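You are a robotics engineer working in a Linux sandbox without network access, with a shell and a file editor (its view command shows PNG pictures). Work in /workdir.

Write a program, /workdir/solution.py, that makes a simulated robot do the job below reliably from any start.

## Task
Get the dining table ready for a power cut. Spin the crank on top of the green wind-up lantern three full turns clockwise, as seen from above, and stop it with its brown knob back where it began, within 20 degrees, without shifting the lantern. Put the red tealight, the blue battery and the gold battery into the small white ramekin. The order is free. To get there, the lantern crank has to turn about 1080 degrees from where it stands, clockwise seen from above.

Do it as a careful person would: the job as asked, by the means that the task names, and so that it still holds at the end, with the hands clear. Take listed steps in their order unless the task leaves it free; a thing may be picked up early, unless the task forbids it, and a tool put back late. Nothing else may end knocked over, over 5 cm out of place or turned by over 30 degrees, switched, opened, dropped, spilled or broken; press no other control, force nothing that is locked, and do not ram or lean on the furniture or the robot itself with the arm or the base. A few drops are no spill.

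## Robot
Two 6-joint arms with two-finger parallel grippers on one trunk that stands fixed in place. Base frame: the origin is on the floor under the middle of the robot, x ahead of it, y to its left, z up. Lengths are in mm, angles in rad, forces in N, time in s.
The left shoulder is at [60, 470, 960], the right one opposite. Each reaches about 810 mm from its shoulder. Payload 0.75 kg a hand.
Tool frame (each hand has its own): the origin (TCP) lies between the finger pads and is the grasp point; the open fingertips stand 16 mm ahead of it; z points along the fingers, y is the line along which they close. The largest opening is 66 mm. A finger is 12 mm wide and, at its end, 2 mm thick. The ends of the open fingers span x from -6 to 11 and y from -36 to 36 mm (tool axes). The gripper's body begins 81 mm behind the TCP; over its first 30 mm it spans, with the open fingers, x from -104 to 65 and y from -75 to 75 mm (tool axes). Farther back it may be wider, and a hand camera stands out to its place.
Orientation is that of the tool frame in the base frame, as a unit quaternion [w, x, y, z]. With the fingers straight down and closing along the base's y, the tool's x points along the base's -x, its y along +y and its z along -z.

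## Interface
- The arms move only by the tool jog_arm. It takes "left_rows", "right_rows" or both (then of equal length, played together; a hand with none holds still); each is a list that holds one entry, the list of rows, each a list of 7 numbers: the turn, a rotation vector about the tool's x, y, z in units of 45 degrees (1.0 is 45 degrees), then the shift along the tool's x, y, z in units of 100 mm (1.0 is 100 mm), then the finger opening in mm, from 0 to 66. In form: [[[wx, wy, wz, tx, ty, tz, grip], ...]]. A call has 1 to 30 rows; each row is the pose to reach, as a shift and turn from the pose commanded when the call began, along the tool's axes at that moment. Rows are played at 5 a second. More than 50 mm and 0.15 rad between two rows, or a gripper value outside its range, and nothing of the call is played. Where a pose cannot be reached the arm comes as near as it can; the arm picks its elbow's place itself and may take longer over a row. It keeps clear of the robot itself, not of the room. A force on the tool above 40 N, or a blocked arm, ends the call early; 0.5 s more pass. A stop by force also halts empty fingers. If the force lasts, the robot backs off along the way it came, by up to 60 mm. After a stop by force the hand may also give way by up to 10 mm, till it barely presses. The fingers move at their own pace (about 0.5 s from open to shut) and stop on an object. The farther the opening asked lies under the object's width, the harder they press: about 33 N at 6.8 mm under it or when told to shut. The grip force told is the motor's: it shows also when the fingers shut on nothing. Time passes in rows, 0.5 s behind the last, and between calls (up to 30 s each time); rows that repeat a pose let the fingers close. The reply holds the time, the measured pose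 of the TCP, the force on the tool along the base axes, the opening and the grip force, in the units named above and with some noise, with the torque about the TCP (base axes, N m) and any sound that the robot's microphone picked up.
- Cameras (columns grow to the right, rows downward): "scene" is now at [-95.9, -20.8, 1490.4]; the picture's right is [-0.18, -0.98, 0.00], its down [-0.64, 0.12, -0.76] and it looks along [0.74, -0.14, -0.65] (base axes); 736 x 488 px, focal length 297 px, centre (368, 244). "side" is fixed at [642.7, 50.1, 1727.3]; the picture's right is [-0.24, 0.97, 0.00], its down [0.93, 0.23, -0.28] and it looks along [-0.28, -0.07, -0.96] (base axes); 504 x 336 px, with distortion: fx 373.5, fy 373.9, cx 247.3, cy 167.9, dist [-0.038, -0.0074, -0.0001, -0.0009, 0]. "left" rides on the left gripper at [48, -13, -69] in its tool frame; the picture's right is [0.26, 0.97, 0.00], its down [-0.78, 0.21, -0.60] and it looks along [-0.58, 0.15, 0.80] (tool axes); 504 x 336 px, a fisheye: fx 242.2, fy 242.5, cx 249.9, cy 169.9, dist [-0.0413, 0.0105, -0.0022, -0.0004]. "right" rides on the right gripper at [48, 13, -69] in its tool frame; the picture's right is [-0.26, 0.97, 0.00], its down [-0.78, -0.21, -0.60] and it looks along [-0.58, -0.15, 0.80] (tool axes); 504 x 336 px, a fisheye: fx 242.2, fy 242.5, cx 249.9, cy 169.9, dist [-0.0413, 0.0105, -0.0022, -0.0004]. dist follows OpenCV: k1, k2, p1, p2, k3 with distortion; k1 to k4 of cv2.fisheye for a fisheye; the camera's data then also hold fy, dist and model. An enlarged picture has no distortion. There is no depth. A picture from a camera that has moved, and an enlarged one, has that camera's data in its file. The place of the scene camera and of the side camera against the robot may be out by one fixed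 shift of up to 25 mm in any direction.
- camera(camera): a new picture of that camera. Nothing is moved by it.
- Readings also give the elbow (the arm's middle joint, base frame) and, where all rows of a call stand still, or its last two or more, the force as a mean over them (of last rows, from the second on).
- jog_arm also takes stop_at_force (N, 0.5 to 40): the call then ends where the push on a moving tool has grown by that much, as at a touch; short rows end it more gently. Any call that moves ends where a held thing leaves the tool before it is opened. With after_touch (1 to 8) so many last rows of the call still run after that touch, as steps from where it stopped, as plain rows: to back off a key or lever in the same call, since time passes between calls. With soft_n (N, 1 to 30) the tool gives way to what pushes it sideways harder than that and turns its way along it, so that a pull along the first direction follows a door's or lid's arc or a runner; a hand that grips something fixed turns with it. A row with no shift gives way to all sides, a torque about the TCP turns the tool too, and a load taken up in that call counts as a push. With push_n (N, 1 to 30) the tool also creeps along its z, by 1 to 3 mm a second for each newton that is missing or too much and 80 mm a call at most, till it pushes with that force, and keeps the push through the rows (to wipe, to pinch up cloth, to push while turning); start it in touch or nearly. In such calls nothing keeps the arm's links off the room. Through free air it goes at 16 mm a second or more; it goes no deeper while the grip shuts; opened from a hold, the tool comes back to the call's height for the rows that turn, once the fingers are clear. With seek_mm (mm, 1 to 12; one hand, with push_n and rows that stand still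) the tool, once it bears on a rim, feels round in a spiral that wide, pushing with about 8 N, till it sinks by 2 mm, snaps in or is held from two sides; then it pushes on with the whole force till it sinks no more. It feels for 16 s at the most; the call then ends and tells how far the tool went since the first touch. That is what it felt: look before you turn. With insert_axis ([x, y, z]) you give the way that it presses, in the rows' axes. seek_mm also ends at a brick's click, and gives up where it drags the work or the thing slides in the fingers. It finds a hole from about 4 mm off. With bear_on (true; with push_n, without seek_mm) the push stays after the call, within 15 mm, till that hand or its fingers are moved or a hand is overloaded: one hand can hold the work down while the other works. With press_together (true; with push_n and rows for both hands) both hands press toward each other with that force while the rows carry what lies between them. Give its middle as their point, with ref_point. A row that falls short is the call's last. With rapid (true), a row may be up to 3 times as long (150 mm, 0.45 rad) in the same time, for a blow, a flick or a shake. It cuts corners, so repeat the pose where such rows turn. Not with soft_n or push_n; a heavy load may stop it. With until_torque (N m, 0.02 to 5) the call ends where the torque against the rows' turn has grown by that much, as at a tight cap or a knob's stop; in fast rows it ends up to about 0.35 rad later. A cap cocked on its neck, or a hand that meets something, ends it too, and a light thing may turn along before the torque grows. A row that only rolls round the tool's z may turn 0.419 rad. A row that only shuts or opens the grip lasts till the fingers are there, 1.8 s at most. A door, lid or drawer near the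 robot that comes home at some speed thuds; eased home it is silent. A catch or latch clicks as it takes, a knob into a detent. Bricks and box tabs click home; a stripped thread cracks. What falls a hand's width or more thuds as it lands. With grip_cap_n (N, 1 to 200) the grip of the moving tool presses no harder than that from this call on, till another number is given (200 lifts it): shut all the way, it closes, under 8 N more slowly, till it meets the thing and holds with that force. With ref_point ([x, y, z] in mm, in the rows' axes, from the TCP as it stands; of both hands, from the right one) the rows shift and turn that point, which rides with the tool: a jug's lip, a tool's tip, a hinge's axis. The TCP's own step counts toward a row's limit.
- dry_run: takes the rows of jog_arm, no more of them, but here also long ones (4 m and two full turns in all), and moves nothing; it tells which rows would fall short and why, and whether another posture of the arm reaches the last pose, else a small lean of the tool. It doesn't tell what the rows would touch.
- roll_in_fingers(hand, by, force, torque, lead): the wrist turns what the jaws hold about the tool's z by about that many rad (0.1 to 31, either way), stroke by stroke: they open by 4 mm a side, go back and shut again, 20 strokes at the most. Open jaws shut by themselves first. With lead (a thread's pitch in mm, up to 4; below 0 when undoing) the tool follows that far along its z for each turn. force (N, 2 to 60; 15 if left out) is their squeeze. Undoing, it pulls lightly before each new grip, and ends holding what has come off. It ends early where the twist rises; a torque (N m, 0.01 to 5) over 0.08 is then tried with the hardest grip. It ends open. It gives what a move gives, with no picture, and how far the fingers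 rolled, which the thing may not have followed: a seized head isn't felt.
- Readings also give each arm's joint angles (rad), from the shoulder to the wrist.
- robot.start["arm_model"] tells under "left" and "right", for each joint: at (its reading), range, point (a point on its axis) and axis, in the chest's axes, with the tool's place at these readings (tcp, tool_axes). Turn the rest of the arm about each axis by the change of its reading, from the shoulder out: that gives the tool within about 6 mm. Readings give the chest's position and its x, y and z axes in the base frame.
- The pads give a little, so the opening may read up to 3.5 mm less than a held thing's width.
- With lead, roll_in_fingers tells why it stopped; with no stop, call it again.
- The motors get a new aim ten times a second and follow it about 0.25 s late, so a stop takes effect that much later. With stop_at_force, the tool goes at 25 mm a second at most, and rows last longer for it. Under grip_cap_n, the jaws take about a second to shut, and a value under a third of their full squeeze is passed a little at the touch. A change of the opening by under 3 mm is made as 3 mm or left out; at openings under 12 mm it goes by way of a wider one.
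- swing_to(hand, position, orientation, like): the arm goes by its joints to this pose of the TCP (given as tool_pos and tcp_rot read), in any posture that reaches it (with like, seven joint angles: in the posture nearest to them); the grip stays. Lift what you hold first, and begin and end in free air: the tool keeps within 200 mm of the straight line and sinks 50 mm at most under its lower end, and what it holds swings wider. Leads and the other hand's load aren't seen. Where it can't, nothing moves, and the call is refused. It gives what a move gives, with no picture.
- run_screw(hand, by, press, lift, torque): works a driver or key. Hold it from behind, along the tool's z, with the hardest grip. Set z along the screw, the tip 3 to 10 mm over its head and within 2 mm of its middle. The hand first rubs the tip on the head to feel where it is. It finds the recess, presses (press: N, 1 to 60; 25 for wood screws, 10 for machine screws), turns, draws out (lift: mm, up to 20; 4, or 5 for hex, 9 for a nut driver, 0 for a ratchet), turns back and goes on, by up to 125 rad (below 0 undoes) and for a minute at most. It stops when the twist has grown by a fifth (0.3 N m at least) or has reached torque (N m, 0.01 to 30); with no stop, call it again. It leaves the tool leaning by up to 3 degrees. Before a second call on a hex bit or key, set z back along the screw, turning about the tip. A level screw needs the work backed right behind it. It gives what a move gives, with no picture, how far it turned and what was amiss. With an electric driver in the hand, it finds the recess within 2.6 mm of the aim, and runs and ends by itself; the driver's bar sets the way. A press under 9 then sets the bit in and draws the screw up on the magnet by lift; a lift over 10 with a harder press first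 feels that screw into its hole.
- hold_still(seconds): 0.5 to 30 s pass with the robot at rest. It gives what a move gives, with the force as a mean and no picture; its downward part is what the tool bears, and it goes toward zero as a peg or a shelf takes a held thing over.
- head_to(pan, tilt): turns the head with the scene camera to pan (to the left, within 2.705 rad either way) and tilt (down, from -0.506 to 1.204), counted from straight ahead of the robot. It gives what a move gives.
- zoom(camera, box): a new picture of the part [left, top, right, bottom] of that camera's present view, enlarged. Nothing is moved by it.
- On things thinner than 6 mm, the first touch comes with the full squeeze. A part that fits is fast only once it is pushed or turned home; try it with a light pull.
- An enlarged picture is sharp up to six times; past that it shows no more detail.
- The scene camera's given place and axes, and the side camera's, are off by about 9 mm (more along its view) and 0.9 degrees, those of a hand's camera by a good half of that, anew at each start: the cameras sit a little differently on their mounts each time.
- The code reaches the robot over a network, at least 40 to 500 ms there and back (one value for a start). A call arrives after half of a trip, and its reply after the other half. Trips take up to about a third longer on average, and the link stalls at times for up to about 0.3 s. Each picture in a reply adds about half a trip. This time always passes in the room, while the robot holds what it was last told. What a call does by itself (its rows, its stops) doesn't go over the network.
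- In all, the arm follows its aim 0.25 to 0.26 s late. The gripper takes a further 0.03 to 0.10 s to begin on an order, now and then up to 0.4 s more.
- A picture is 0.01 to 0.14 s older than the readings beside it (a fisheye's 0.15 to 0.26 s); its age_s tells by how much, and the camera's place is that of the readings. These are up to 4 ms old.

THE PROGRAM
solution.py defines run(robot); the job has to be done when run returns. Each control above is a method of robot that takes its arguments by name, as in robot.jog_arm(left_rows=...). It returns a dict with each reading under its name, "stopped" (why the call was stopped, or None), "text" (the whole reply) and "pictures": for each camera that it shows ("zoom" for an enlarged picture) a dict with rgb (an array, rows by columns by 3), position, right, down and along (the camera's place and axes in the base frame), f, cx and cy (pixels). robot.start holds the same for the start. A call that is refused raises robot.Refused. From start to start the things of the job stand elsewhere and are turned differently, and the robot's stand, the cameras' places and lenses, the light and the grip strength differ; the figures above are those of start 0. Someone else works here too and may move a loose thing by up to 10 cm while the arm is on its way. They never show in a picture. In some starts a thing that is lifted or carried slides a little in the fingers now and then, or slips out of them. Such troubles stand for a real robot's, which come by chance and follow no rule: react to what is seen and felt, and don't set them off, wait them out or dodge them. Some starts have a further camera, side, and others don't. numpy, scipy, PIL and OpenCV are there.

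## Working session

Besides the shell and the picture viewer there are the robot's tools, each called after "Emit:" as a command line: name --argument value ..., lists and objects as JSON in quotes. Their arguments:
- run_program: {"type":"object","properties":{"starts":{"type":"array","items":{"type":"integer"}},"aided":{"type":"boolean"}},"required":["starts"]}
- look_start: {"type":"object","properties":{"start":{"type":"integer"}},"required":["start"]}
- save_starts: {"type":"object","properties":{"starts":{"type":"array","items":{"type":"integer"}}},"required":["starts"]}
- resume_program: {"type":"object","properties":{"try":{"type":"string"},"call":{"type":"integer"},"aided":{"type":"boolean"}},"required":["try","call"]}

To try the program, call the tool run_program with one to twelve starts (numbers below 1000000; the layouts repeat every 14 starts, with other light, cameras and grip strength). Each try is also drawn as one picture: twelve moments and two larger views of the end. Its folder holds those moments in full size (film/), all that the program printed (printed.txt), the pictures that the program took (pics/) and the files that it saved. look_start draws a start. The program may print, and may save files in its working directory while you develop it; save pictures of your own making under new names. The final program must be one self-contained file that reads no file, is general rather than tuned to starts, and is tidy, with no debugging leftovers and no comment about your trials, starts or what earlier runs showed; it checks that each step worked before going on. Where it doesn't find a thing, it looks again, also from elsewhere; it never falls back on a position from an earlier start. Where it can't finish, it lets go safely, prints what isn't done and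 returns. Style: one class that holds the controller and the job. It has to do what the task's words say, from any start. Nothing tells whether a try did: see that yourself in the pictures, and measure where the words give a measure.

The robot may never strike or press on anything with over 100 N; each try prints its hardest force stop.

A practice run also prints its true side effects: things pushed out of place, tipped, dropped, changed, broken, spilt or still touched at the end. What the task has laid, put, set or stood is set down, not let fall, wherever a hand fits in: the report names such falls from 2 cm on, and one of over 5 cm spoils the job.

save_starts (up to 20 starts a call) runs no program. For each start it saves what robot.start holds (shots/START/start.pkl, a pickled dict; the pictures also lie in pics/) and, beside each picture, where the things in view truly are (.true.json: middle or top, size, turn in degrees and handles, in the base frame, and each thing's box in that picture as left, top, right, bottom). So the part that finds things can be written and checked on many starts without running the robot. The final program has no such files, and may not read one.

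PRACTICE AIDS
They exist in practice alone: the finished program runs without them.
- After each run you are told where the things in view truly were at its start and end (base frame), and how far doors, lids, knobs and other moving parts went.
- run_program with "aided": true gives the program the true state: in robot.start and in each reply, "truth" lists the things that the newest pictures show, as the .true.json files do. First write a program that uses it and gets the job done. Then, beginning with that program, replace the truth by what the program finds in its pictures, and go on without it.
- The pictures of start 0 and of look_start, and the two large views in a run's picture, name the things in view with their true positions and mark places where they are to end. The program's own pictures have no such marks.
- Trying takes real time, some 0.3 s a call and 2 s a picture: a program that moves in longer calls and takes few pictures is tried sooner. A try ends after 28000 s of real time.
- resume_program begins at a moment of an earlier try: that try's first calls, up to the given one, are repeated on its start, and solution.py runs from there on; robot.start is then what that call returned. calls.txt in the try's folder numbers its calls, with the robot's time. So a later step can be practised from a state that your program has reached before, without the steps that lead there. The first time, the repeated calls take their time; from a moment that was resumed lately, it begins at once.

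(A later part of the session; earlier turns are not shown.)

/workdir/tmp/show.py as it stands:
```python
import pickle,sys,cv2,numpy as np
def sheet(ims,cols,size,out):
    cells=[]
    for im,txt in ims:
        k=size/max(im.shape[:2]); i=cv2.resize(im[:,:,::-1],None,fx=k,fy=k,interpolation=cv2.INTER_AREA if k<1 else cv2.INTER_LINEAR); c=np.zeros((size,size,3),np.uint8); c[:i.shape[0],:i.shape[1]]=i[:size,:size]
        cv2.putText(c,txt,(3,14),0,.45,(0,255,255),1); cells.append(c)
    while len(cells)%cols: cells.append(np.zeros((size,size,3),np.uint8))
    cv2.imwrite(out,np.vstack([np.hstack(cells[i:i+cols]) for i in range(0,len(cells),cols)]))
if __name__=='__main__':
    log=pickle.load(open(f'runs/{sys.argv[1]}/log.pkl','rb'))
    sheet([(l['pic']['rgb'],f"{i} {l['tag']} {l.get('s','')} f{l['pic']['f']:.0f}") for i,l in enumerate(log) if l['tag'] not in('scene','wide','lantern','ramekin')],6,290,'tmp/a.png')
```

```bash
cd /workdir && ls && cat core.py
```

```text
__pycache__
base.py
core.py
exp1.py
exp10.py
exp2.py
exp3.py
exp4.py
exp5.py
exp6.py
exp7.py
exp8.py
exp9.py
pics
runs
see.py
shots
solution.py
start0
tmp
vis.py
import numpy as np, cv2, pickle, time
from scipy.spatial.transform import Rotation as Rot
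from scipy.optimize import least_squares

HANDS = ("left", "right")
UP = np.array([0.0, 0.0, 1.0])

def unit(v):
    return v / np.linalg.norm(v)
def turn(axis, angle):
    return cv2.Rodrigues(np.asarray(axis, float) * angle)[0]
def rot_z(a):
    c, s = np.cos(a), np.sin(a)
    return np.array([[c, -s, 0], [s, c, 0], [0, 0, 1.0]])
def rot_y(a):
    c, s = np.cos(a), np.sin(a)
    return np.array([[c, 0, s], [0, 1.0, 0], [-s, 0, c]])
def rotvec(R):
    return Rot.from_matrix(R).as_rotvec()
def project(pic, points):
    d = np.atleast_2d(points) - pic["position"]
    x, y, z = d @ pic["right"], d @ pic["down"], d @ pic["along"]
    scale = 1 / np.maximum(z, 1e-6)
    if pic.get("model") == "fisheye":
        r = np.hypot(x, y)
        t = np.arctan2(r, z)
        scale = t * (1 + sum(k * t ** (2 * i + 2) for i, k in enumerate(pic["dist"]))) / np.maximum(r, 1e-9)
    return np.c_[pic["cx"] + pic["f"] * x * scale, pic["cy"] + pic.get("fy", pic["f"]) * y * scale]

def box_points(xs, ys, zs):
    axes = [np.linspace(a, b, int(abs(b - a) / 19) + 2) for a, b in (xs, ys, zs)]
    return np.stack(np.meshgrid(*axes), -1).reshape(-1, 3)

def finger_points(opening):
    out = []
    for h in (0, 4, 8, 12, 16, 20, 25, 30, 35, 40, 46, 52, 62, 72, 85):
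        lo, hi = max(-3 - 0.38 * h, -31), min(8.5 + 0.18 * h + 0.7 * max(h - 55, 0), 31)
        for x in (lo, (lo + hi) / 2, hi):
            for y in (opening / 2 + 0.13 * h, opening / 2 + 1.5 + min(0.46 * h, 25)):
                out += [(x, y, 16 - h), (x, -y, 16 - h)]
    return np.array(out)

BODY = np.vstack([box_points((-38, 32), (-75, 75), (-78, -104)), box_points((38, 65), (-26, 26), (-69, -97)),
                  box_points((-62, -110), (-22, 22), (-95, -145)), box_points((-32, 32), (-32, 32), (-110, -230))])

class Ctl:
    def __init__(self, robot):
        self.robot, self.now = robot, robot.start
        model = robot.start["arm_model"]
        self.shoulder = {h: np.add(model[h]["point"][1], robot.start["chest position"]) for h in HANDS}
        m = model["right"]; pts = np.array(m["point"] + [m["tcp"]])
        self.links = np.linalg.norm(np.diff(pts[[1, 3, 5, 7]], axis=0), axis=1)
        self.offset = {h: np.zeros(6) for h in HANDS}
        self.bend = np.arccos(unit(pts[3] - pts[1]) @ UP) - m["at"][1]
        self.aim, self.grip = {}, {h: 66.0 for h in HANDS}
        self.way = {h: np.zeros(6, int) for h in HANDS}
        self.lag = {h: np.array([[-2.5, 5, -1, -3.5, -2, -4], [2.5, -2, 15, 3.5, 6, 4]]) / 1000 for h in HANDS}
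        self.obstacles = []; self.table = 760.
        for h in HANDS:
            p, R = self.read_pose(h); x, y, z, w = Rot.from_matrix(R).as_quat()
            self.now = robot.swing_to(hand=h, position=p.tolist(), orientation=[w, x, y, z], like=self.now[h + "_joint angles"])
            self.aim[h] = (p, R)

    def pose(self, hand):
        return self.tool_at(hand, self.posture(hand))

    def read_pose(self, hand):
        w, x, y, z = self.now[hand + "_tcp_rot"]
        return np.array(self.now[hand + "_tool_pos"], float), Rot.from_quat([x, y, z, w]).as_matrix()

    def joints(self, hand, p, R, reach=604.0):
        upper, fore, tool = self.links
        w = p - tool * R[:, 2] - self.shoulder[hand]
        d = np.linalg.norm(w)
        if not 200 < d < reach:
            return None
        line = np.arctan2(np.hypot(w[0], w[1]), w[2])
        a = line - np.arccos((upper ** 2 + d ** 2 - fore ** 2) / (2 * upper * d))
        b = line + np.arccos((fore ** 2 + d ** 2 - upper ** 2) / (2 * fore * d))
        az = np.arctan2(w[1], w[0])
        M = (rot_z(az) @ rot_y(b)).T @ R
        return np.array([az, a, b - a, np.arctan2(M[1, 2], M[0, 2]), np.arccos(np.clip(M[2, 2], -1, 1)),
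                         np.arctan2(M[2, 1], -M[2, 0])])

    def tool_at(self, hand, q):
        upper, fore, tool = self.links
        A = rot_z(q[0]) @ rot_y(q[1]); B = A @ rot_y(q[2]); R = B @ rot_z(q[3]) @ rot_y(q[4]) @ rot_z(q[5])
        return self.shoulder[hand] + upper * A[:, 2] + fore * B[:, 2] + tool * R[:, 2], R

    def posture(self, hand):
        mirror = -1 if hand == "left" else 1
        q = np.delete(self.now[hand + "_joint angles"], 2) * (mirror, 1, 1, mirror, 1, mirror)
        return q + (0, self.bend, -self.bend, 0, 0, 0) + self.offset[hand]

    def usable(self, q):
        return q is not None and 0.17 < q[4] < 2.1 and max(abs(q[3]), abs(q[5])) < 2.95

    def expected_lag(self, hand, q):
        way = self.way[hand]
        lag = self.lag[hand][way, range(6)]
        lag[1] += way[1] * 1e-4 * (self.links[0] * np.sin(q[1]) + self.links[1] * np.sin(q[1] + q[2]))
        return lag

    def follow(self, hand, path, grip=None, learn=True, **options):
        if grip is not None: self.grip[hand] = float(grip)
        start = mark = self.posture(hand)
        poses = [self.aim[hand]]
        for q in path:
            moved = np.abs(q - mark) > (0.0008, 0.0008, 0.0015, 0.004, 0.003, 0.004)
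            self.way[hand] = np.where(moved, q < mark, self.way[hand]).astype(int)
            mark = np.where(moved, q, mark)
            p, R = self.tool_at(hand, q - self.offset[hand] - self.expected_lag(hand, q))
            p0, R0 = poses[-1]; w = rotvec(R0.T @ R)
            n = int(max(np.linalg.norm(p - p0) / 48, np.linalg.norm(w) / 0.145)) + 1
            poses += [(p0 + (p - p0) * k / n, R0 @ turn(w, k / n)) for k in range(1, n + 1)]
        for i in range(1, len(poses), 30):
            p0, R0 = self.aim[hand]; part = poses[i:i + 30]
            rows = [[*(rotvec(R0.T @ R) / (np.pi / 4)).tolist(), *(R0.T @ (p - p0) / 100).tolist(), self.grip[hand]] for p, R in part]
            self.now = self.robot.jog_arm(**{hand + "_rows": [rows]}, **options)
            self.aim[hand] = part[-1]
            if self.now["stopped"] or "out of reach" in self.now["text"]:
                print('STOP', self.now["stopped"], [l for l in self.now['text'].split('\n') if 'reach' in l])
                self.aim[hand] = self.read_pose(hand)
                return False
        if learn:
            miss = np.clip(self.posture(hand) - path[-1], -0.006, 0.006)
            self.lag[hand][self.way[hand], range(6)] += 0.5 * miss * (mark != start)
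        return True

    def straight(self, hand, p, R=None, step=12.0):
        p0, R0 = self.pose(hand); R = R0 if R is None else R
        w = rotvec(R0.T @ R)
        n = int(max(np.linalg.norm(p - p0) / step, np.linalg.norm(w) / 0.08)) + 1
        return [self.joints(hand, p0 + (p - p0) * k / n, R0 @ turn(w, k / n)) for k in range(1, n + 1)]

    def move(self, hand, p, R=None, step=12.0, within=None, **options):
        R = self.pose(hand)[1] if R is None else R
        for _ in range(5):
            if not self.follow(hand, self.straight(hand, p, R, step), **options): return False
            if within is None or np.linalg.norm(self.pose(hand)[0] - p) < within: break
        return True

    def clearance(self, p, R, opening, obstacles=None):
        pts = p + np.vstack([finger_points(opening), BODY]) @ R.T
        gap = 1e3
        for (x, y), radius, top in (self.obstacles if obstacles is None else obstacles):
            out, over = np.hypot(pts[:, 0] - x, pts[:, 1] - y) - radius, pts[:, 2] - top
            gap = min(gap, (np.hypot(np.maximum(out, 0), np.maximum(over, 0)) + np.minimum(np.maximum(out, over), 0)).min())
        return gap

    def sweep(self, hand, a, b):
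        n = int(np.abs((b - a) / (0.06, 0.06, 0.08, 0.13, 0.13, 0.13)).max()) + 1
        return [a + (b - a) * k / n for k in range(1, n + 1)]

    def travel(self, hand, p, R=None):
        a, b = self.posture(hand), p if R is None else self.joints(hand, p, R)
        def lifted(q, by):
            return q - (0, by, 0, 0, 0, 0)
        best = None
        for by in (0, 0.1, 0.2, 0.3, 0.45, 0.6):
            stops = [a, lifted(a, by), lifted(b, by), b] if by else [a, b]
            path = [q for u, v in zip(stops, stops[1:]) for q in self.sweep(hand, u, v)]
            gaps = [self.clearance(*self.tool_at(hand, q), self.grip[hand], self.obstacles + [((0, 0), 1e4, self.table)]) for q in [a] + path]
            short = min(gaps) - min(gaps[0] - 3, gaps[-1] - 3, 45)
            if best is None or short > best[0]: best = short, path
            if short >= 0: break
        return self.follow(hand, best[1])

    def park(self, hand):
        side = 1 if hand == "left" else -1
        return self.travel(hand, self.shoulder[hand] + (260, -side * 60, 110), rot_z(-side * 0.23) @ rot_y(np.pi))

    def grasp_frames(self, yaws, pitches, rolls):
        for yaw in yaws:
            for pitch in np.radians(pitches):
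                for roll in np.radians(rolls):
                    yield rot_z(yaw) @ turn((1, 0, 0), roll) @ rot_y(np.pi - pitch), pitch, roll

    def plan_grasp(self, hand, centre, yaw, opening):
        best = None
        yaws = np.radians(range(0, 360, 10)) if yaw is None else (yaw, yaw + np.pi)
        rolls = (-8, 0, 8) if yaw is None else range(-28, 29, 4)
        for R, pitch, roll in self.grasp_frames(yaws, range(-40, 41, 5), rolls):
            qs = [self.joints(hand, centre - R[:, 2] * s, R, 588) for s in (9, 90)]
            if not all(map(self.usable, qs)): continue
            gap = min(self.clearance(centre - R[:, 2] * s, R, opening) for s in (9, 50, 90))
            cost = 30 * pitch ** 2 + 80 * roll ** 2 + 0.3 * qs[0][5] ** 2 + 0.02 * max(25 - gap, 0) ** 2 + 0.15 * max(np.linalg.norm(centre - R[:, 2] * 209 - self.shoulder[hand]) - 570, 0)
            if best is None or cost < best[0]: best = cost, R, gap, np.degrees([pitch, roll]), qs[0]
        return best

    def crank_frame(self, hand, axis, tilt):
        d = axis - self.shoulder[hand]
        side = 1 if hand == "left" else -1
        return rot_z(np.arctan2(d[1], d[0]) + side * 0.27) @ rot_y(np.pi - tilt) @ rot_z(np.pi)

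    def level_posture(self, hand, tips, heading):
        """The posture, camera up and wrist bent only sideways, that puts the fingertips' middle there with that heading."""
        d = tips - self.shoulder[hand]
        azimuth = np.arctan2(d[1], d[0])
        q = np.array([azimuth, 1.0, 0.9, np.pi / 2, heading - azimuth, np.pi / 2])
        def miss(q):
            p, R = self.tool_at(hand, q)
            return np.r_[p + R @ (5, 0, 16) - tips, 100 * R[2, 1], 100 * (np.arctan2(R[1, 2], R[0, 2]) - heading)]
        free = [0, 1, 2, 4, 5]
        for _ in range(12):
            r = miss(q)
            if np.abs(r).max() < 0.02:
                return q if q[2] > 0 else None
            J = np.array([(miss(q + e) - r) / 1e-4 for e in np.eye(6)[free] * 1e-4]).T
            q[free] -= np.clip(np.linalg.lstsq(J, r, rcond=None)[0], -0.3, 0.3)
        return None
```

```bash
cd /workdir && cat see.py && cat exp10.py
```

```text
def lathe(*profile):
    a = np.linspace(0, 2 * np.pi, 36, endpoint=False)
    return np.vstack([np.c_[r * np.cos(a), r * np.sin(a), np.full(36, z)] for r, z in profile])

def finger(opening, side, length):
    return np.array([(x, side * y, 16 - h) for h in (0, length) for x in (-2.5 - 0.318 * h, 7.5 + 0.202 * h)
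                     for y in (opening / 2 + 0.085 * h, opening / 2 + 1.6 + 0.428 * h)])

CRANK, KNOB_R = 40.0, 12.0
BASE = lathe((61.8, -150), (55.5, -91.6))
CAP = lathe((51.5, -21.3), (51.5, -10.5), (49.5, -3.4), (20, 0))
KNOB = lathe((7.6, 21), (KNOB_R, 40.2), (11.1, 58.7), (8.8, 61.9)) + (CRANK, 0, 0)

def lean(x):
    return turn(np.radians([x[3], x[4], 0]), 1.0)

def placed(points, x):
    return x[:3] + points @ (lean(x) @ rot_z(np.radians(x[5]))).T

def silhouette(pic, points):
    return cv2.convexHull(project(pic, points).astype(np.float32))[:, 0].astype(float)

def sides(poly):
    edge = np.roll(poly, -1, 0) - poly
    length = np.maximum(np.linalg.norm(edge, axis=1), 1e-6)
    return edge, length, np.c_[edge[:, 1], -edge[:, 0]] / length[:, None]

def outside(poly, pixels):
    _, length, normal = sides(poly)
    return (pixels @ normal.T - (poly * normal).sum(1))[:, length > 0.05].max(1)

def fill(pic, bodies, grow=0):
    mask = np.zeros(pic["rgb"].shape[:2], np.uint8)
    for body in bodies:
        poly = np.round(np.clip(silhouette(pic, body), -1e4, 1e4)).astype(np.int32)
        cv2.fillConvexPoly(mask, poly, 1)
        if grow: cv2.polylines(mask, [poly], True, 1, 2 * grow)
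    return mask > 0

def edges_near(score, poly, span, hidden):
    """Pixels near a polygon where the score falls most steeply outwards, and the share of the polygon in sight."""
    edge, length, normal = sides(poly)
    ends = np.cumsum(length)
    s = np.arange(0.5, ends[-1], max(min(4.0, ends[-1] / 60), ends[-1] / 600))
    i = np.searchsorted(ends, s)
    at, normal = poly[i] + edge[i] * (1 - (ends[i] - s) / length[i])[:, None], normal[i]
    seen = ((at > 4) & (at < np.array(score.shape[::-1]) - 5)).all(1)
    seen[seen] = ~hidden[at[seen, 1].astype(int), at[seen, 0].astype(int)]
    at, normal = at[seen], normal[seen]
    if len(at) == 0:
        return at, 0, len(s)
    t = np.arange(-span - 3, span + 4.0)
    where = (at[:, None] + t[:, None] * normal[:, None]).astype(np.float32)
    profile = cv2.remap(score, where, None, cv2.INTER_LINEAR, borderMode=cv2.BORDER_REPLICATE)
    drop = profile[:, :-4] - profile[:, 4:]
    k = drop[:, 1:-1].argmax(1) + 1
    a, b, c = (drop[np.arange(len(k)), k + j] for j in (-1, 0, 1))
    shift = t[k + 2] + np.clip(0.5 * (a - c) / np.minimum(a - 2 * b + c, -1e-6), -1, 1)
    return (at + shift[:, None] * normal)[b > max(0.1, 0.3 * np.percentile(b, 75))], len(at), len(s)

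def fit(pic, parts, x, doubt, spans, prior=None):
    """Moves convex parts (points, score picture; later ones in front) onto their edges.
    Gives the pose, and for each part the share of its visible outline that lies on an edge and the share in sight."""
    x = np.array(x, float)
    prior = x if prior is None else prior
    for span in spans:
        bodies = [placed(points, x) for points, _ in parts]
        found = [edges_near(score, silhouette(pic, bodies[k]), span, pic["hidden"] | fill(pic, bodies[k + 1:], 4))
                 for k, (_, score) in enumerate(parts)]
        def misses(x):
            return [outside(silhouette(pic, placed(points, x)), at) for (points, _), (at, _, _) in zip(parts, found)]
        for _ in range(3):
            r = np.concatenate(misses(x))
            J = np.array([(np.concatenate(misses(x + e)) - r) / 0.02 for e in np.eye(6) * 0.02]).T
            w, hold = 1 / (1 + (4 * r / span) ** 2), (span / 2 / np.array(doubt)) ** 2
            x = x - np.linalg.solve(J.T @ (J * w[:, None]) + np.diag(hold), J.T @ (r * w) + hold * (x - prior))
    return x, np.array([(np.sum(np.abs(r) < 1.8) / max(n, 1), n / total) for r, (_, n, total) in zip(misses(x), found)])

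def align(pic, mask, parts, x, slack):
    """The pose, shifted square to the view, that best lays the parts on the mask."""
    per_mm = pic["f"] / ((x[:3] - pic["position"]) @ pic["along"])
    pad = int(slack * per_mm / 4) + 1
    evidence, shape = (cv2.resize(a.astype(np.float32), None, fx=0.25, fy=0.25, interpolation=cv2.INTER_AREA)
                       for a in (np.where(mask, 1, -0.7) * ~pic["hidden"], fill(pic, [placed(p, x) for p in parts])))
    match = cv2.matchTemplate(np.pad(evidence, pad), shape, cv2.TM_CCORR)
    dv, du = (np.array(np.unravel_index(match.argmax(), match.shape)) - pad) * 4 / per_mm
    return np.r_[x[:3] + du * pic["right"] + dv * pic["down"], x[3:]]

def colour_of(name, pic):
    """A mask of the thing's colour, and a score that is high on it and low beside it."""
    r, g, b = np.moveaxis(np.log(cv2.GaussianBlur(pic["rgb"].astype(np.float32), (0, 0), 1.0) + 8), 2, 0).copy()
    yellow = 2 * g - r - b
    yellow -= np.median(yellow)
    dark = np.float32(np.percentile(r, 70)) - r
    if name == "red tealight": return (yellow < -0.6) & (r - b > 0.7), np.clip(-yellow, 0, 1.0)
    if name == "blue battery": return (b - r > 0.45) & (g - r > 0.15), np.clip(b - r, -0.7, 0.7)
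    if name == "gold battery": return (yellow > 0.33) & (r - g > 0.03) & (r > 4.0), np.clip(yellow, 0, 0.65)
    if name == "ramekin": return (r - b < 0.36) & (g > 4.5), b
    if name == "lantern": return (g - r > 0.12) & (g - b > 0.25), np.clip(g - r, -0.4, 0.25)
    if name == "knob":
        score = np.clip(np.minimum(3.3 * (r - g), 2 * dark), 0, 1)
        return score > 0.55, score
    return dark > 0.55, -np.log(np.exp(r) + 50)

def on_plane(pic, pixels, z):
    d = pic["along"] + (np.outer(pixels[:, 0] - pic["cx"], pic["right"]) + np.outer(pixels[:, 1] - pic["cy"], pic["down"])) / pic["f"]
    return pic["position"] + d * ((z - pic["position"][2]) / d[:, 2])[:, None]

def seen_from(pic, p, R):
    """The camera's data after the shift p and the turn R."""
    return dict(pic, position=p + R @ pic["position"], **{k: R @ pic[k] for k in ("right", "down", "along")})

class See(Ctl):
    def __init__(self, robot):
        self.now = robot.start
        self.camera = {}
        for h in HANDS:
            p, R = self.read_pose(h)
            self.camera[h] = seen_from(robot.start["pictures"][h], -R.T @ p, R.T)
        self.mount = {}; self.log = []; self.sightings = {h: [] for h in HANDS}
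        super().__init__(robot)

    def look(self, camera, centre, radius):
        view = self.camera[camera]
        if camera in HANDS:
            self.now = self.robot.hold_still(seconds=0.5)
            view = seen_from(view, *self.pose(camera))
        size = np.array(view["rgb"].shape[1::-1]) - 1
        half = min(view["f"] * np.arctan(radius / np.linalg.norm(centre - view["position"])), size.min() / 2)
        middle = np.clip(project(view, centre)[0], half, size - half)
        reply = self.robot.zoom(camera=camera, box=[int(v) for v in (*(middle - half), *(middle + half))])
        pic = dict(reply["pictures"]["zoom"]); self.truth = reply.get('truth')
        fingers = []
        if camera in HANDS:
            p, R = self.read_pose(camera)
            pic = seen_from(pic, self.mount.get(camera, 0) - R.T @ p, R.T)
            p, R = self.pose(camera)
            pic = seen_from(pic, p, R)
        if camera in self.mount:
            fingers = [p + finger(self.now[camera + "_width"], side, 62) @ R.T for side in (1, -1)]
        pic["hidden"] = fill(pic, fingers, 6)
        self.log.append(dict(pic=pic, cam=camera, q=self.posture(camera)-self.offset[camera] if camera in HANDS else None, truth=self.truth, now={k: v for k, v in self.now.items() if k not in ("pictures", "text")}))
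        return pic

    def calibrate(self, hand):
        p, R = self.pose(hand)
        opening = self.now[hand + "_width"]
        pic = self.look(hand, p + 12 * R[:, 2], opening / 2 + 24)
        p, R = self.pose(hand)
        pic = seen_from(pic, -R.T @ p, R.T)
        mask, score = colour_of("fingers", pic)
        fingers = [finger(opening, side, 45) for side in (1, -1)]
        x = align(pic, mask, fingers, np.zeros(6), 14)
        x, match = fit(pic, [(f, score) for f in fingers], x, (8, 8, 8, 0.01, 0.01, 0.01), (40, 20, 10, 5, 3), np.zeros(6))
        self.mount[hand] = -x[:3]
        return match

    def learn(self, hand, landmark, x):
        """Refines the arm's joint offsets by a sighting of an upright thing, and gives its pose under the new offsets."""
        p, R = self.pose(hand)
        self.sightings[hand].append((landmark, self.posture(hand) - self.offset[hand], R.T @ (x[:3] - p), R.T @ lean(x)[:, 2]))
        keys = np.array([s[0] for s in self.sightings[hand]])
        def misses(offset):
            poses = [self.tool_at(hand, q + offset) for _, q, _, _ in self.sightings[hand]]
            places = np.array([p + R @ s[2] for (p, R), s in zip(poses, self.sightings[hand])])
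            leans = np.array([(R @ s[3])[:2] for (p, R), s in zip(poses, self.sightings[hand])])
            spread = [(places[keys == k] - places[keys == k].mean(0)).ravel() for k in sorted(set(keys))]
            return np.r_[np.concatenate(spread), np.degrees(leans).ravel() / 0.8, np.degrees(offset) / (1.2, 1, 1.6, 3.5, 3, 3.5)]
        self.offset[hand] = least_squares(misses, self.offset[hand], loss="soft_l1", f_scale=1.5, x_scale=0.01).x
        p1, R1 = self.pose(hand)
        change = R1 @ R.T
        return np.r_[p1 + change @ (x[:3] - p), 0, 0, x[5] + np.degrees(rotvec(change)[2])]

    def fit_lantern(self, pic, x, slack, swing, doubt):
        green, edge = colour_of("lantern", pic)
        brown, knob_edge = colour_of("knob", pic)
        body, prior = [(BASE, edge), (CAP, edge)], x.copy()
        if slack:
            x = prior = align(pic, green, (BASE, CAP), align(pic, green, (BASE, CAP), x, slack), slack)
        x, _ = fit(pic, body, x, doubt, (30, 15, 8, 5) if slack else (16, 8, 5))
        evidence = np.where(brown, 1, -1) * ~pic["hidden"]
        x[5] = max(x[5] + np.arange(-swing, swing + 1, 3), key=lambda a: evidence[fill(pic, [placed(KNOB, np.r_[x[:5], a])])].sum())
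        x, match = fit(pic, body + [(KNOB, knob_edge)], x, doubt, (10, 5, 3), np.r_[prior[:5], x[5]])
        self.log[-1].update(x=x, match=match)
        return x, match

    def see_lantern(self, camera, x, slack=0, swing=40, doubt=(15, 15, 15, 3, 3, 15)):
        pic = self.look(camera, x[:3] - (0, 0, 25), 95 + slack)
        return self.fit_lantern(pic, x, slack, swing, doubt)

    def bearing(self, hand, x):
        d = x[:3] - self.shoulder[hand]
        return np.degrees(np.arctan2(d[1], d[0]))

    def knob_posture(self, hand, x, stance):
        angle, yaw, ahead, across = stance
        heading = np.radians(self.bearing(hand, x) + yaw)
        knob = placed(np.array([CRANK, 0, 46.0]), np.r_[x[:3], 0, 0, angle])
        return self.level_posture(hand, knob - rot_z(heading) @ (ahead, across, 0), heading)

    def stance(self, hand, x, angle, side):
        """side 1: the right finger pushes to the left; -1: the left finger pushes to the right."""
        way = (side * (angle - 90 - self.bearing(hand, x)) + 90) % 360 - 90
        def with_yaw(yaw):
            slant = max(way - yaw, 0)
            ahead = KNOB_R * np.cos(np.radians(min(slant, 90))) - 4 * (min(slant, 90) / 90) ** 2 - 0.3 * max(slant - 90, 0) * (side > 0)
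            beside = np.sqrt(KNOB_R ** 2 - ahead ** 2) if ahead > 0 else KNOB_R + 0.085 * ahead
            return np.array([angle, side * yaw, ahead, side * (beside - 32)])
        low, high = 0.0, np.clip(way - 88, 0, 42)
        yaw = high
        while high - low > 0.1:
            q = self.knob_posture(hand, x, with_yaw(yaw))
            low, high = (yaw, high) if q is not None and q[2] > 0.62 else (low, yaw)
            yaw = (low + high) / 2
        return with_yaw(low)

    def swing_over(self, hand, x, a, b):
        n = int(np.abs((b - a) / (6, 4, 6, 9)).max()) + 1
        return [self.knob_posture(hand, x, a + (b - a) * k / n) for k in range(1, n + 1)]
def tr(c,A):
    t=[t for t in c.truth if t['name']=='lantern crank']
    return f"{t[0]['now']:.0f} d{(np.array(t[0]['pivot'])-A).astype(int).tolist()}".replace(' ','') if t else '?'
def run(robot):
    np.set_printoptions(precision=1,suppress=True,linewidth=170)
    c=See(robot)
    for h in HANDS: c.park(h)
    robot.head_to(pan=0.,tilt=0.85)
    r=robot.camera(camera='scene'); c.camera['scene']=r['pictures']['scene']; T=robot.start['truth']+r['truth']
    crank=[t for t in T if t['name']=='lantern crank'][0]; A=np.array(crank['pivot'])
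    x,m=c.see_lantern('scene',np.r_[A,0,0,0],40,180); x=np.r_[A,0,0,x[5]]
    c.obstacles=[(A[:2],62,980)]
    h=min(HANDS,key=lambda h:np.linalg.norm(A-c.shoulder[h]))
    C=A+(-170,0,-106); R=c.plan_grasp(h,C,None,50)[1]; c.grip[h]=64; c.travel(h,C-R[:,2]*70,R); m=c.calibrate(h)
    pic=c.look(h,C,70); RIM=lathe((43.2,0))
    r,g,b=np.moveaxis(np.log(cv2.GaussianBlur(pic['rgb'].astype(np.float32),(0,0),1.)+8),2,0); sc=np.ascontiguousarray(np.clip(b-r,-.55,0)*2+.5*b)
    xr=align(pic,colour_of('ramekin',pic)[0],[RIM],np.r_[C,0,0,0],30); xr,m=fit(pic,[(RIM,sc)],xr,(15,15,15,3,3,1),(20,10,5,3))
    xr=c.learn(h,0,xr); x[:3]+=xr[:3]-C
    def view(yaw,back,up):
        hd=np.radians(c.bearing(h,x)+yaw); return c.level_posture(h,x[:3]+rot_z(hd)@(-back,0,up),hd)
    for k,(yaw,back,up) in enumerate(((0,110,85),(35,50,90),(-35,50,90))):
        c.travel(h,view(yaw,back,up)); x1,m=c.see_lantern(h,x,45 if k==0 else 25); e=x1[:3]-x[:3]; x=c.learn(h,1,x1)
    print(h,np.degrees(c.offset[h]),x)
    a0=a=x[5]; goal=a0-1080; bear=c.bearing(h,x); worst=np.zeros(3)
    def go(path):
        nonlocal worst
        for i in range(0,len(path),CH):
            ok=c.follow(h,path[i:i+CH],learn=False); p,R=c.pose(h); pw,Rw=c.tool_at(h,path[i:i+CH][-1]); worst=np.maximum(worst,abs(R.T@(p-pw)))
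            if not ok: return False
        return True
    CH=30
    ph=(bear+180-a)%360; side=-1 if 90<=ph<268 else 1
    mid=c.stance(h,x,a+14,side); mid[3]=0
    up=c.knob_posture(h,x+(0,0,45,0,0,0),mid); c.travel(h,up)
    c.follow(h,[c.knob_posture(h,x+(0,0,z,0,0,0),mid) for z in (36,27,18,9,0)])
    while True:
        ph=(bear+180-a)%360; end=max(a-((90 if side>0 else 276)-ph)%360,goal)
        S=[c.stance(h,x,b,side) for b in np.linspace(a+14,end,int((a+14-end)/6)+2)]
        back=c.stance(h,x,end+14,side); nxt=c.stance(h,x,end+14,-side) if end>goal else back*(1,1,1,0)
        mid2=(back+nxt)/2
        ok=go(c.swing_over(h,x,mid,S[0])+[c.knob_posture(h,x,s) for s in S[1:]]+[c.knob_posture(h,x,S[-1])]*2)
        ok&=go(c.swing_over(h,x,S[-1],back)+c.swing_over(h,x,back,mid2)); mid=mid2
        x1,m=c.see_lantern(h,np.r_[x[:5],end],0,45,(6,6,1.5,.3,.3,15))
        print(f"{a0-end:.0f} seen {a0-x1[5]:.0f} true {tr(c,A)} dx{x1[:3]-x[:3]} q{np.round(m.ravel()*10).astype(int)} e{worst} yaw {S[0][1]:.0f},{S[-1][1]:.0f}"); worst*=0
        a=x1[5]; side=-side
        if end<=goal or not ok or abs(a-end)>30: break
    c.follow(h,[c.knob_posture(h,x+(0,0,z,0,0,0),mid) for z in (9,18,27,36,45)]); c.park(h)
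    pickle.dump(c.log,open('log.pkl','wb'))
```

```bash
cd /workdir && cat runs/017_start0/printed.txt runs/017_start4/printed.txt; ls runs/017_start0; cat tmp/data.py; python3 - <<'E'
import pickle,numpy as np
for s in (0,4):
    L=pickle.load(open(f'runs/017_start{s}/log.pkl','rb'))
    for l in L:
        if l['truth']:
            for t in l['truth']:
                if 'lantern' in t['name'] and l is L[-1]: print(t)
    for l in L:
        if l['truth']:
            print([ (t['name'][-6:],t.get('turn'),t.get('now'),t.get('middle'),t.get('pivot')) for t in l['truth'] if 'lantern' in t['name']], l['now'].get('time_s'))
E
```

```text
right [-0.   0.1 -0.1  2.3  1.7  0.3] [ 597.6  -73.2  907.     0.     0.  -133.3]
100 seen 103 true 102d[0,0,0] dx[0.2 0.8 0.5] q[ 9  4  6  7  8 10] e[2.3 1.9 1.7] yaw 26,0
286 seen 274 true 273d[1,-1,0] dx[0.9 0.4 1.4] q[ 2  3  8  5  7 10] e[2.3 2.1 0.5] yaw -0,-42
460 seen 463 true 462d[0,-1,0] dx[ 0.5 -0.6 -0. ] q[ 9  4  6  7  8 10] e[3.  3.1 2.1] yaw 42,0
646 seen 631 true 629d[1,-1,0] dx[0.3 0.7 2. ] q[ 3  3  9  5  7 10] e[2.2 1.8 1.6] yaw -0,-42
820 seen 824 true 821d[1,-1,0] dx[ 0.9 -2.4 -0.3] q[ 9  4  6  7  7 10] e[1.1 3.8 3.2] yaw 42,0
1006 seen 973 true 965d[4,-5,0] dx[ 5.1 -3.7  3. ] q[ 3  2 10  6  8 10] e[1.5 2.7 1.8] yaw -0,-42
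left [-0.   0.1  0.3  1.4  1.2  0.1] [ 641.7   28.3  907.3    0.     0.  -134.9]
172 seen 163 true 161d[1,1,0] dx[-0.7  0.1  0.6] q[10  5  7  6  8 10] e[4.  6.5 1.5] yaw 32,0
358 seen 367 true 366d[1,1,0] dx[ 1.3 -0.1 -0.5] q[ 8  2  6  4 10 10] e[4.  1.2 1.4] yaw -0,-42
532 seen 518 true 515d[2,1,0] dx[-0.   1.4  0. ] q[10  5  7  6  8 10] e[5.3 7.4 1.7] yaw 36,0
718 seen 730 true 729d[2,1,0] dx[ 2.  -0.1  0.4] q[ 6  2  8  4  9 10] e[3.5 2.2 2.6] yaw -0,-42
892 seen 864 true 856d[7,6,0] dx[ 4.9  5.2 -0. ] q[10  5  7  6  7 10] e[3.6 8.2 0.9] yaw 37,0
1078 seen 1058 true 916d[9,8,0] dx[ 9.6  7.1 -0.3] q[ 7  3  6  4  1 10] e[4.7 3.  3.5] yaw -0,-42
1080 seen 1125 true 916d[9,8,0] dx[ 9.   8.5 -1.1] q[9 5 6 6 2 4] e[3.  2.5 1.4] yaw 11,38
calls.txt
film
film.png
log.pkl
pics
printed.txt
solution.py
import pickle,glob,sys,numpy as np,cv2
sys.path.insert(0,'/workdir/tmp'); sys.path.insert(0,'/workdir')
from show import sheet
from scipy.spatial.transform import Rotation as Rot
np.set_printoptions(precision=1,suppress=True,linewidth=170)
def logs(pattern='runs/01[23]_start*'):
    runs=sorted(glob.glob('/workdir/'+pattern),key=lambda s:int(s.split('start')[1]))
    return {int(r.split('start')[1]):pickle.load(open(r+'/log.pkl','rb')) for r in runs}
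def tool(l):
    h=l['hand']; w,x,y,z=l['now'][h+'_tcp_rot']; return np.array(l['now'][h+'_tool_pos']),Rot.from_quat([x,y,z,w]).as_matrix()
_M={}
def mount(s,h):
    if (s,h) not in _M:
        st=pickle.load(open(f'/workdir/shots/{s}/start.pkl','rb')); w,x,y,z=st[h+'_tcp_rot']; R=Rot.from_quat([x,y,z,w]).as_matrix()
        _M[s,h]=R.T@(st['pictures'][h]['position']-np.array(st[h+'_tool_pos']))
    return _M[s,h]
def gn(F,x,scale,n=6,h=.03):
    for _ in range(n):
        r=F(x); J=np.array([(F(x+e)-r)/h for e in np.eye(len(x))*h]).T; w=1/np.sqrt(1+(r/scale)**2)
        x=x-np.linalg.lstsq(J*w[:,None],r*w,rcond=None)[0]
    return x,F(x)
{'name': 'lantern crank', 'centre': [640.0, -104.0, 944.0], 'handles': [[648.0, -108.0, 955.0]], 'moves': 'turns', 'axis': [0.0, 0.0, -1.0], 'pivot': [612.0, -90.0, 910.0], 'now': 964.9, 'shut_open': [0.0, 360.0]}
{'name': 'wind-up lantern', 'centre': [612.0, -90.0, 835.0], 'size': [123.0, 123.0, 150.0], 'yaw': -141.0, 'tilt': 0, 'foot_top_z': [760.0, 910.0]}
[(' crank', None, 0.0, None, [608.0, -85.0, 910.0])] 7.9
[(' crank', None, 0.0, None, [608.0, -85.0, 910.0]), ('antern', None, None, None, None)] 15.7
[(' crank', None, 0.0, None, [608.0, -85.0, 910.0]), ('antern', None, None, None, None)] 17.0
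[(' crank', None, 0.0, None, [608.0, -85.0, 910.0]), ('antern', None, None, None, None)] 25.8
[(' crank', None, 0.0, None, [608.0, -85.0, 910.0]), ('antern', None, None, None, None)] 30.0
[(' crank', None, 0.0, None, [608.0, -85.0, 910.0]), ('antern', None, None, None, None)] 36.0
[(' crank', None, 102.2, None, [608.0, -85.0, 910.0]), ('antern', None, None, None, None)] 51.0
[(' crank', None, 272.9, None, [609.0, -86.0, 910.0]), ('antern', None, None, None, None)] 64.9
[(' crank', None, 462.0, None, [608.0, -86.0, 910.0]), ('antern', None, None, None, None)] 79.1
[(' crank', None, 628.7, None, [609.0, -86.0, 910.0]), ('antern', None, None, None, None)] 93.0
[(' crank', None, 820.8, None, [609.0, -86.0, 910.0]), ('antern', None, None, None, None)] 107.1
[(' crank', None, 964.9, None, [612.0, -90.0, 910.0]), ('antern', None, None, None, None)] 120.9
{'name': 'lantern crank', 'centre': [681.0, 39.0, 944.0], 'handles': [[690.0, 42.0, 955.0]], 'moves': 'turns', 'axis': [0.0, 0.0, -1.0], 'pivot': [652.0, 29.0, 910.0], 'now': 915.7, 'shut_open': [0.0, 360.0]}
{'name': 'wind-up lantern', 'centre': [652.0, 29.0, 835.0], 'size': [123.0, 123.0, 150.0], 'yaw': -145.0, 'tilt': 0, 'foot_top_z': [760.0, 910.0]}
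[(' crank', None, 0.0, None, [643.0, 21.0, 910.0])] 8.3
[(' crank', None, 0.0, None, [643.0, 21.0, 910.0]), ('antern', None, None, None, None)] 17.1
[(' crank', None, 0.0, None, [643.0, 21.0, 910.0]), ('antern', None, None, None, None)] 18.7
[(' crank', None, 0.0, None, [643.0, 21.0, 910.0]), ('antern', None, None, None, None)] 29.0
[(' crank', None, 0.0, None, [643.0, 21.0, 910.0]), ('antern', None, None, None, None)] 33.6
[(' crank', None, 0.0, None, [643.0, 21.0, 910.0]), ('antern', None, None, None, None)] 39.8
[(' crank', None, 161.1, None, [644.0, 22.0, 910.0]), ('antern', None, None, None, None)] 58.1
[(' crank', None, 366.3, None, [644.0, 22.0, 910.0]), ('antern', None, None, None, None)] 72.6
[(' crank', None, 515.0, None, [645.0, 22.0, 910.0]), ('antern', None, None, None, None)] 86.0
[(' crank', None, 728.6, None, [645.0, 22.0, 910.0]), ('antern', None, None, None, None)] 101.0
[(' crank', None, 855.7, None, [650.0, 27.0, 910.0]), ('antern', None, None, None, None)] 114.4
[(' crank', None, 915.7, None, [652.0, 29.0, 910.0]), ('antern', None, None, None, None)] 129.8
[(' crank', None, 915.7, None, [652.0, 29.0, 910.0]), ('antern', None, None, None, None)] 136.7
```

```bash
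cd /workdir && python3 - <<'E'
import pickle,numpy as np
for s in (0,4):
    L=pickle.load(open(f'runs/017_start{s}/log.pkl','rb'))
    for l in L:
        if l['truth']:
            print([ (t.get('yaw'),t.get('tilt'),t.get('centre')) for t in l['truth'] if t['name']=='wind-up lantern'],[(t['now'],t['handles']) for t in l['truth'] if t['name']=='lantern crank'])
E
sed -n 1,60p runs/017_start4/calls.txt | cut -c1-200
```

```text
[] [(0.0, [[580.0, -113.0, 955.0]])]
[(-135.0, 0, [608.0, -85.0, 835.0])] [(0.0, [[580.0, -113.0, 955.0]])]
[(-135.0, 0, [608.0, -85.0, 835.0])] [(0.0, [[580.0, -113.0, 955.0]])]
[(-135.0, 0, [608.0, -85.0, 835.0])] [(0.0, [[580.0, -113.0, 955.0]])]
[(-135.0, 0, [608.0, -85.0, 835.0])] [(0.0, [[580.0, -113.0, 955.0]])]
[(-135.0, 0, [608.0, -85.0, 835.0])] [(0.0, [[580.0, -113.0, 955.0]])]
[(-135.0, 0, [608.0, -85.0, 835.0])] [(102.2, [[586.0, -51.0, 955.0]])]
[(-136.0, 0, [609.0, -86.0, 835.0])] [(272.9, [[635.0, -116.0, 955.0]])]
[(-136.0, 0, [608.0, -86.0, 835.0])] [(462.0, [[587.0, -52.0, 955.0]])]
[(-137.0, 0, [609.0, -86.0, 835.0])] [(628.7, [[637.0, -115.0, 955.0]])]
[(-137.0, 0, [609.0, -86.0, 835.0])] [(820.8, [[588.0, -53.0, 955.0]])]
[(-141.0, 0, [612.0, -90.0, 835.0])] [(964.9, [[648.0, -108.0, 955.0]])]
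[] [(0.0, [[615.0, -7.0, 955.0]])]
[(-135.0, 0, [643.0, 21.0, 835.0])] [(0.0, [[615.0, -7.0, 955.0]])]
[(-135.0, 0, [643.0, 21.0, 835.0])] [(0.0, [[615.0, -7.0, 955.0]])]
[(-135.0, 0, [643.0, 21.0, 835.0])] [(0.0, [[615.0, -7.0, 955.0]])]
[(-135.0, 0, [643.0, 21.0, 835.0])] [(0.0, [[615.0, -7.0, 955.0]])]
[(-135.0, 0, [643.0, 21.0, 835.0])] [(0.0, [[615.0, -7.0, 955.0]])]
[(-136.0, 0, [644.0, 22.0, 835.0])] [(161.1, [[663.0, 58.0, 955.0]])]
[(-136.0, 0, [644.0, 22.0, 835.0])] [(366.3, [[612.0, -2.0, 955.0]])]
[(-137.0, 0, [645.0, 22.0, 835.0])] [(515.0, [[660.0, 59.0, 955.0]])]
[(-137.0, 0, [645.0, 22.0, 835.0])] [(728.6, [[612.0, 0.0, 955.0]])]
[(-143.0, 0, [650.0, 27.0, 835.0])] [(855.7, [[656.0, 67.0, 955.0]])]
[(-145.0, 0, [652.0, 29.0, 835.0])] [(915.7, [[690.0, 42.0, 955.0]])]
[(-145.0, 0, [652.0, 29.0, 835.0])] [(915.7, [[690.0, 42.0, 955.0]])]
1 0.8 s swing_to
2 1.7 s swing_to
3 4.7 s jog_arm
4 8.3 s jog_arm
5 9.5 s head_to
6 9.7 s camera
7 9.8 s zoom
8 16.0 s jog_arm
9 17.1 s hold_still
10 17.2 s zoom
11 18.7 s hold_still
12 18.8 s zoom
13 25.8 s jog_arm
14 27.8 s jog_arm
15 29.0 s hold_still
16 29.1 s zoom
17 32.5 s jog_arm
18 33.6 s hold_still
19 33.8 s zoom
20 38.7 s jog_arm
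21 39.8 s hold_still
22 39.9 s zoom
23 44.4 s jog_arm
24 46.0 s jog_arm
25 52.8 s jog_arm
26 54.8 s jog_arm
27 56.9 s jog_arm
28 58.1 s hold_still
29 58.2 s zoom
30 65.2 s jog_arm
31 68.1 s jog_arm
32 71.5 s jog_arm
33 72.6 s hold_still
34 72.7 s zoom
35 79.6 s jog_arm
36 82.8 s jog_arm
37 84.9 s jog_arm
38 86.0 s hold_still
39 86.1 s zoom
40 93.3 s jog_arm
41 96.4 s jog_arm
42 99.9 s jog_arm
43 101.0 s hold_still
44 101.2 s zoom
45 108.0 s jog_arm
46 111.2 s jog_arm
47 113.3 s jog_arm
48 114.4 s hold_still
49 114.5 s zoom
50 121.4 s jog_arm
51 125.3 s jog_arm
52 128.7 s jog_arm
53 129.8 s hold_still
54 130.0 s zoom
55 133.9 s jog_arm
56 135.5 s jog_arm
57 136.7 s hold_still
58 136.8 s zoom
59 138.6 s jog_arm
60 144.8 s jog_arm
```

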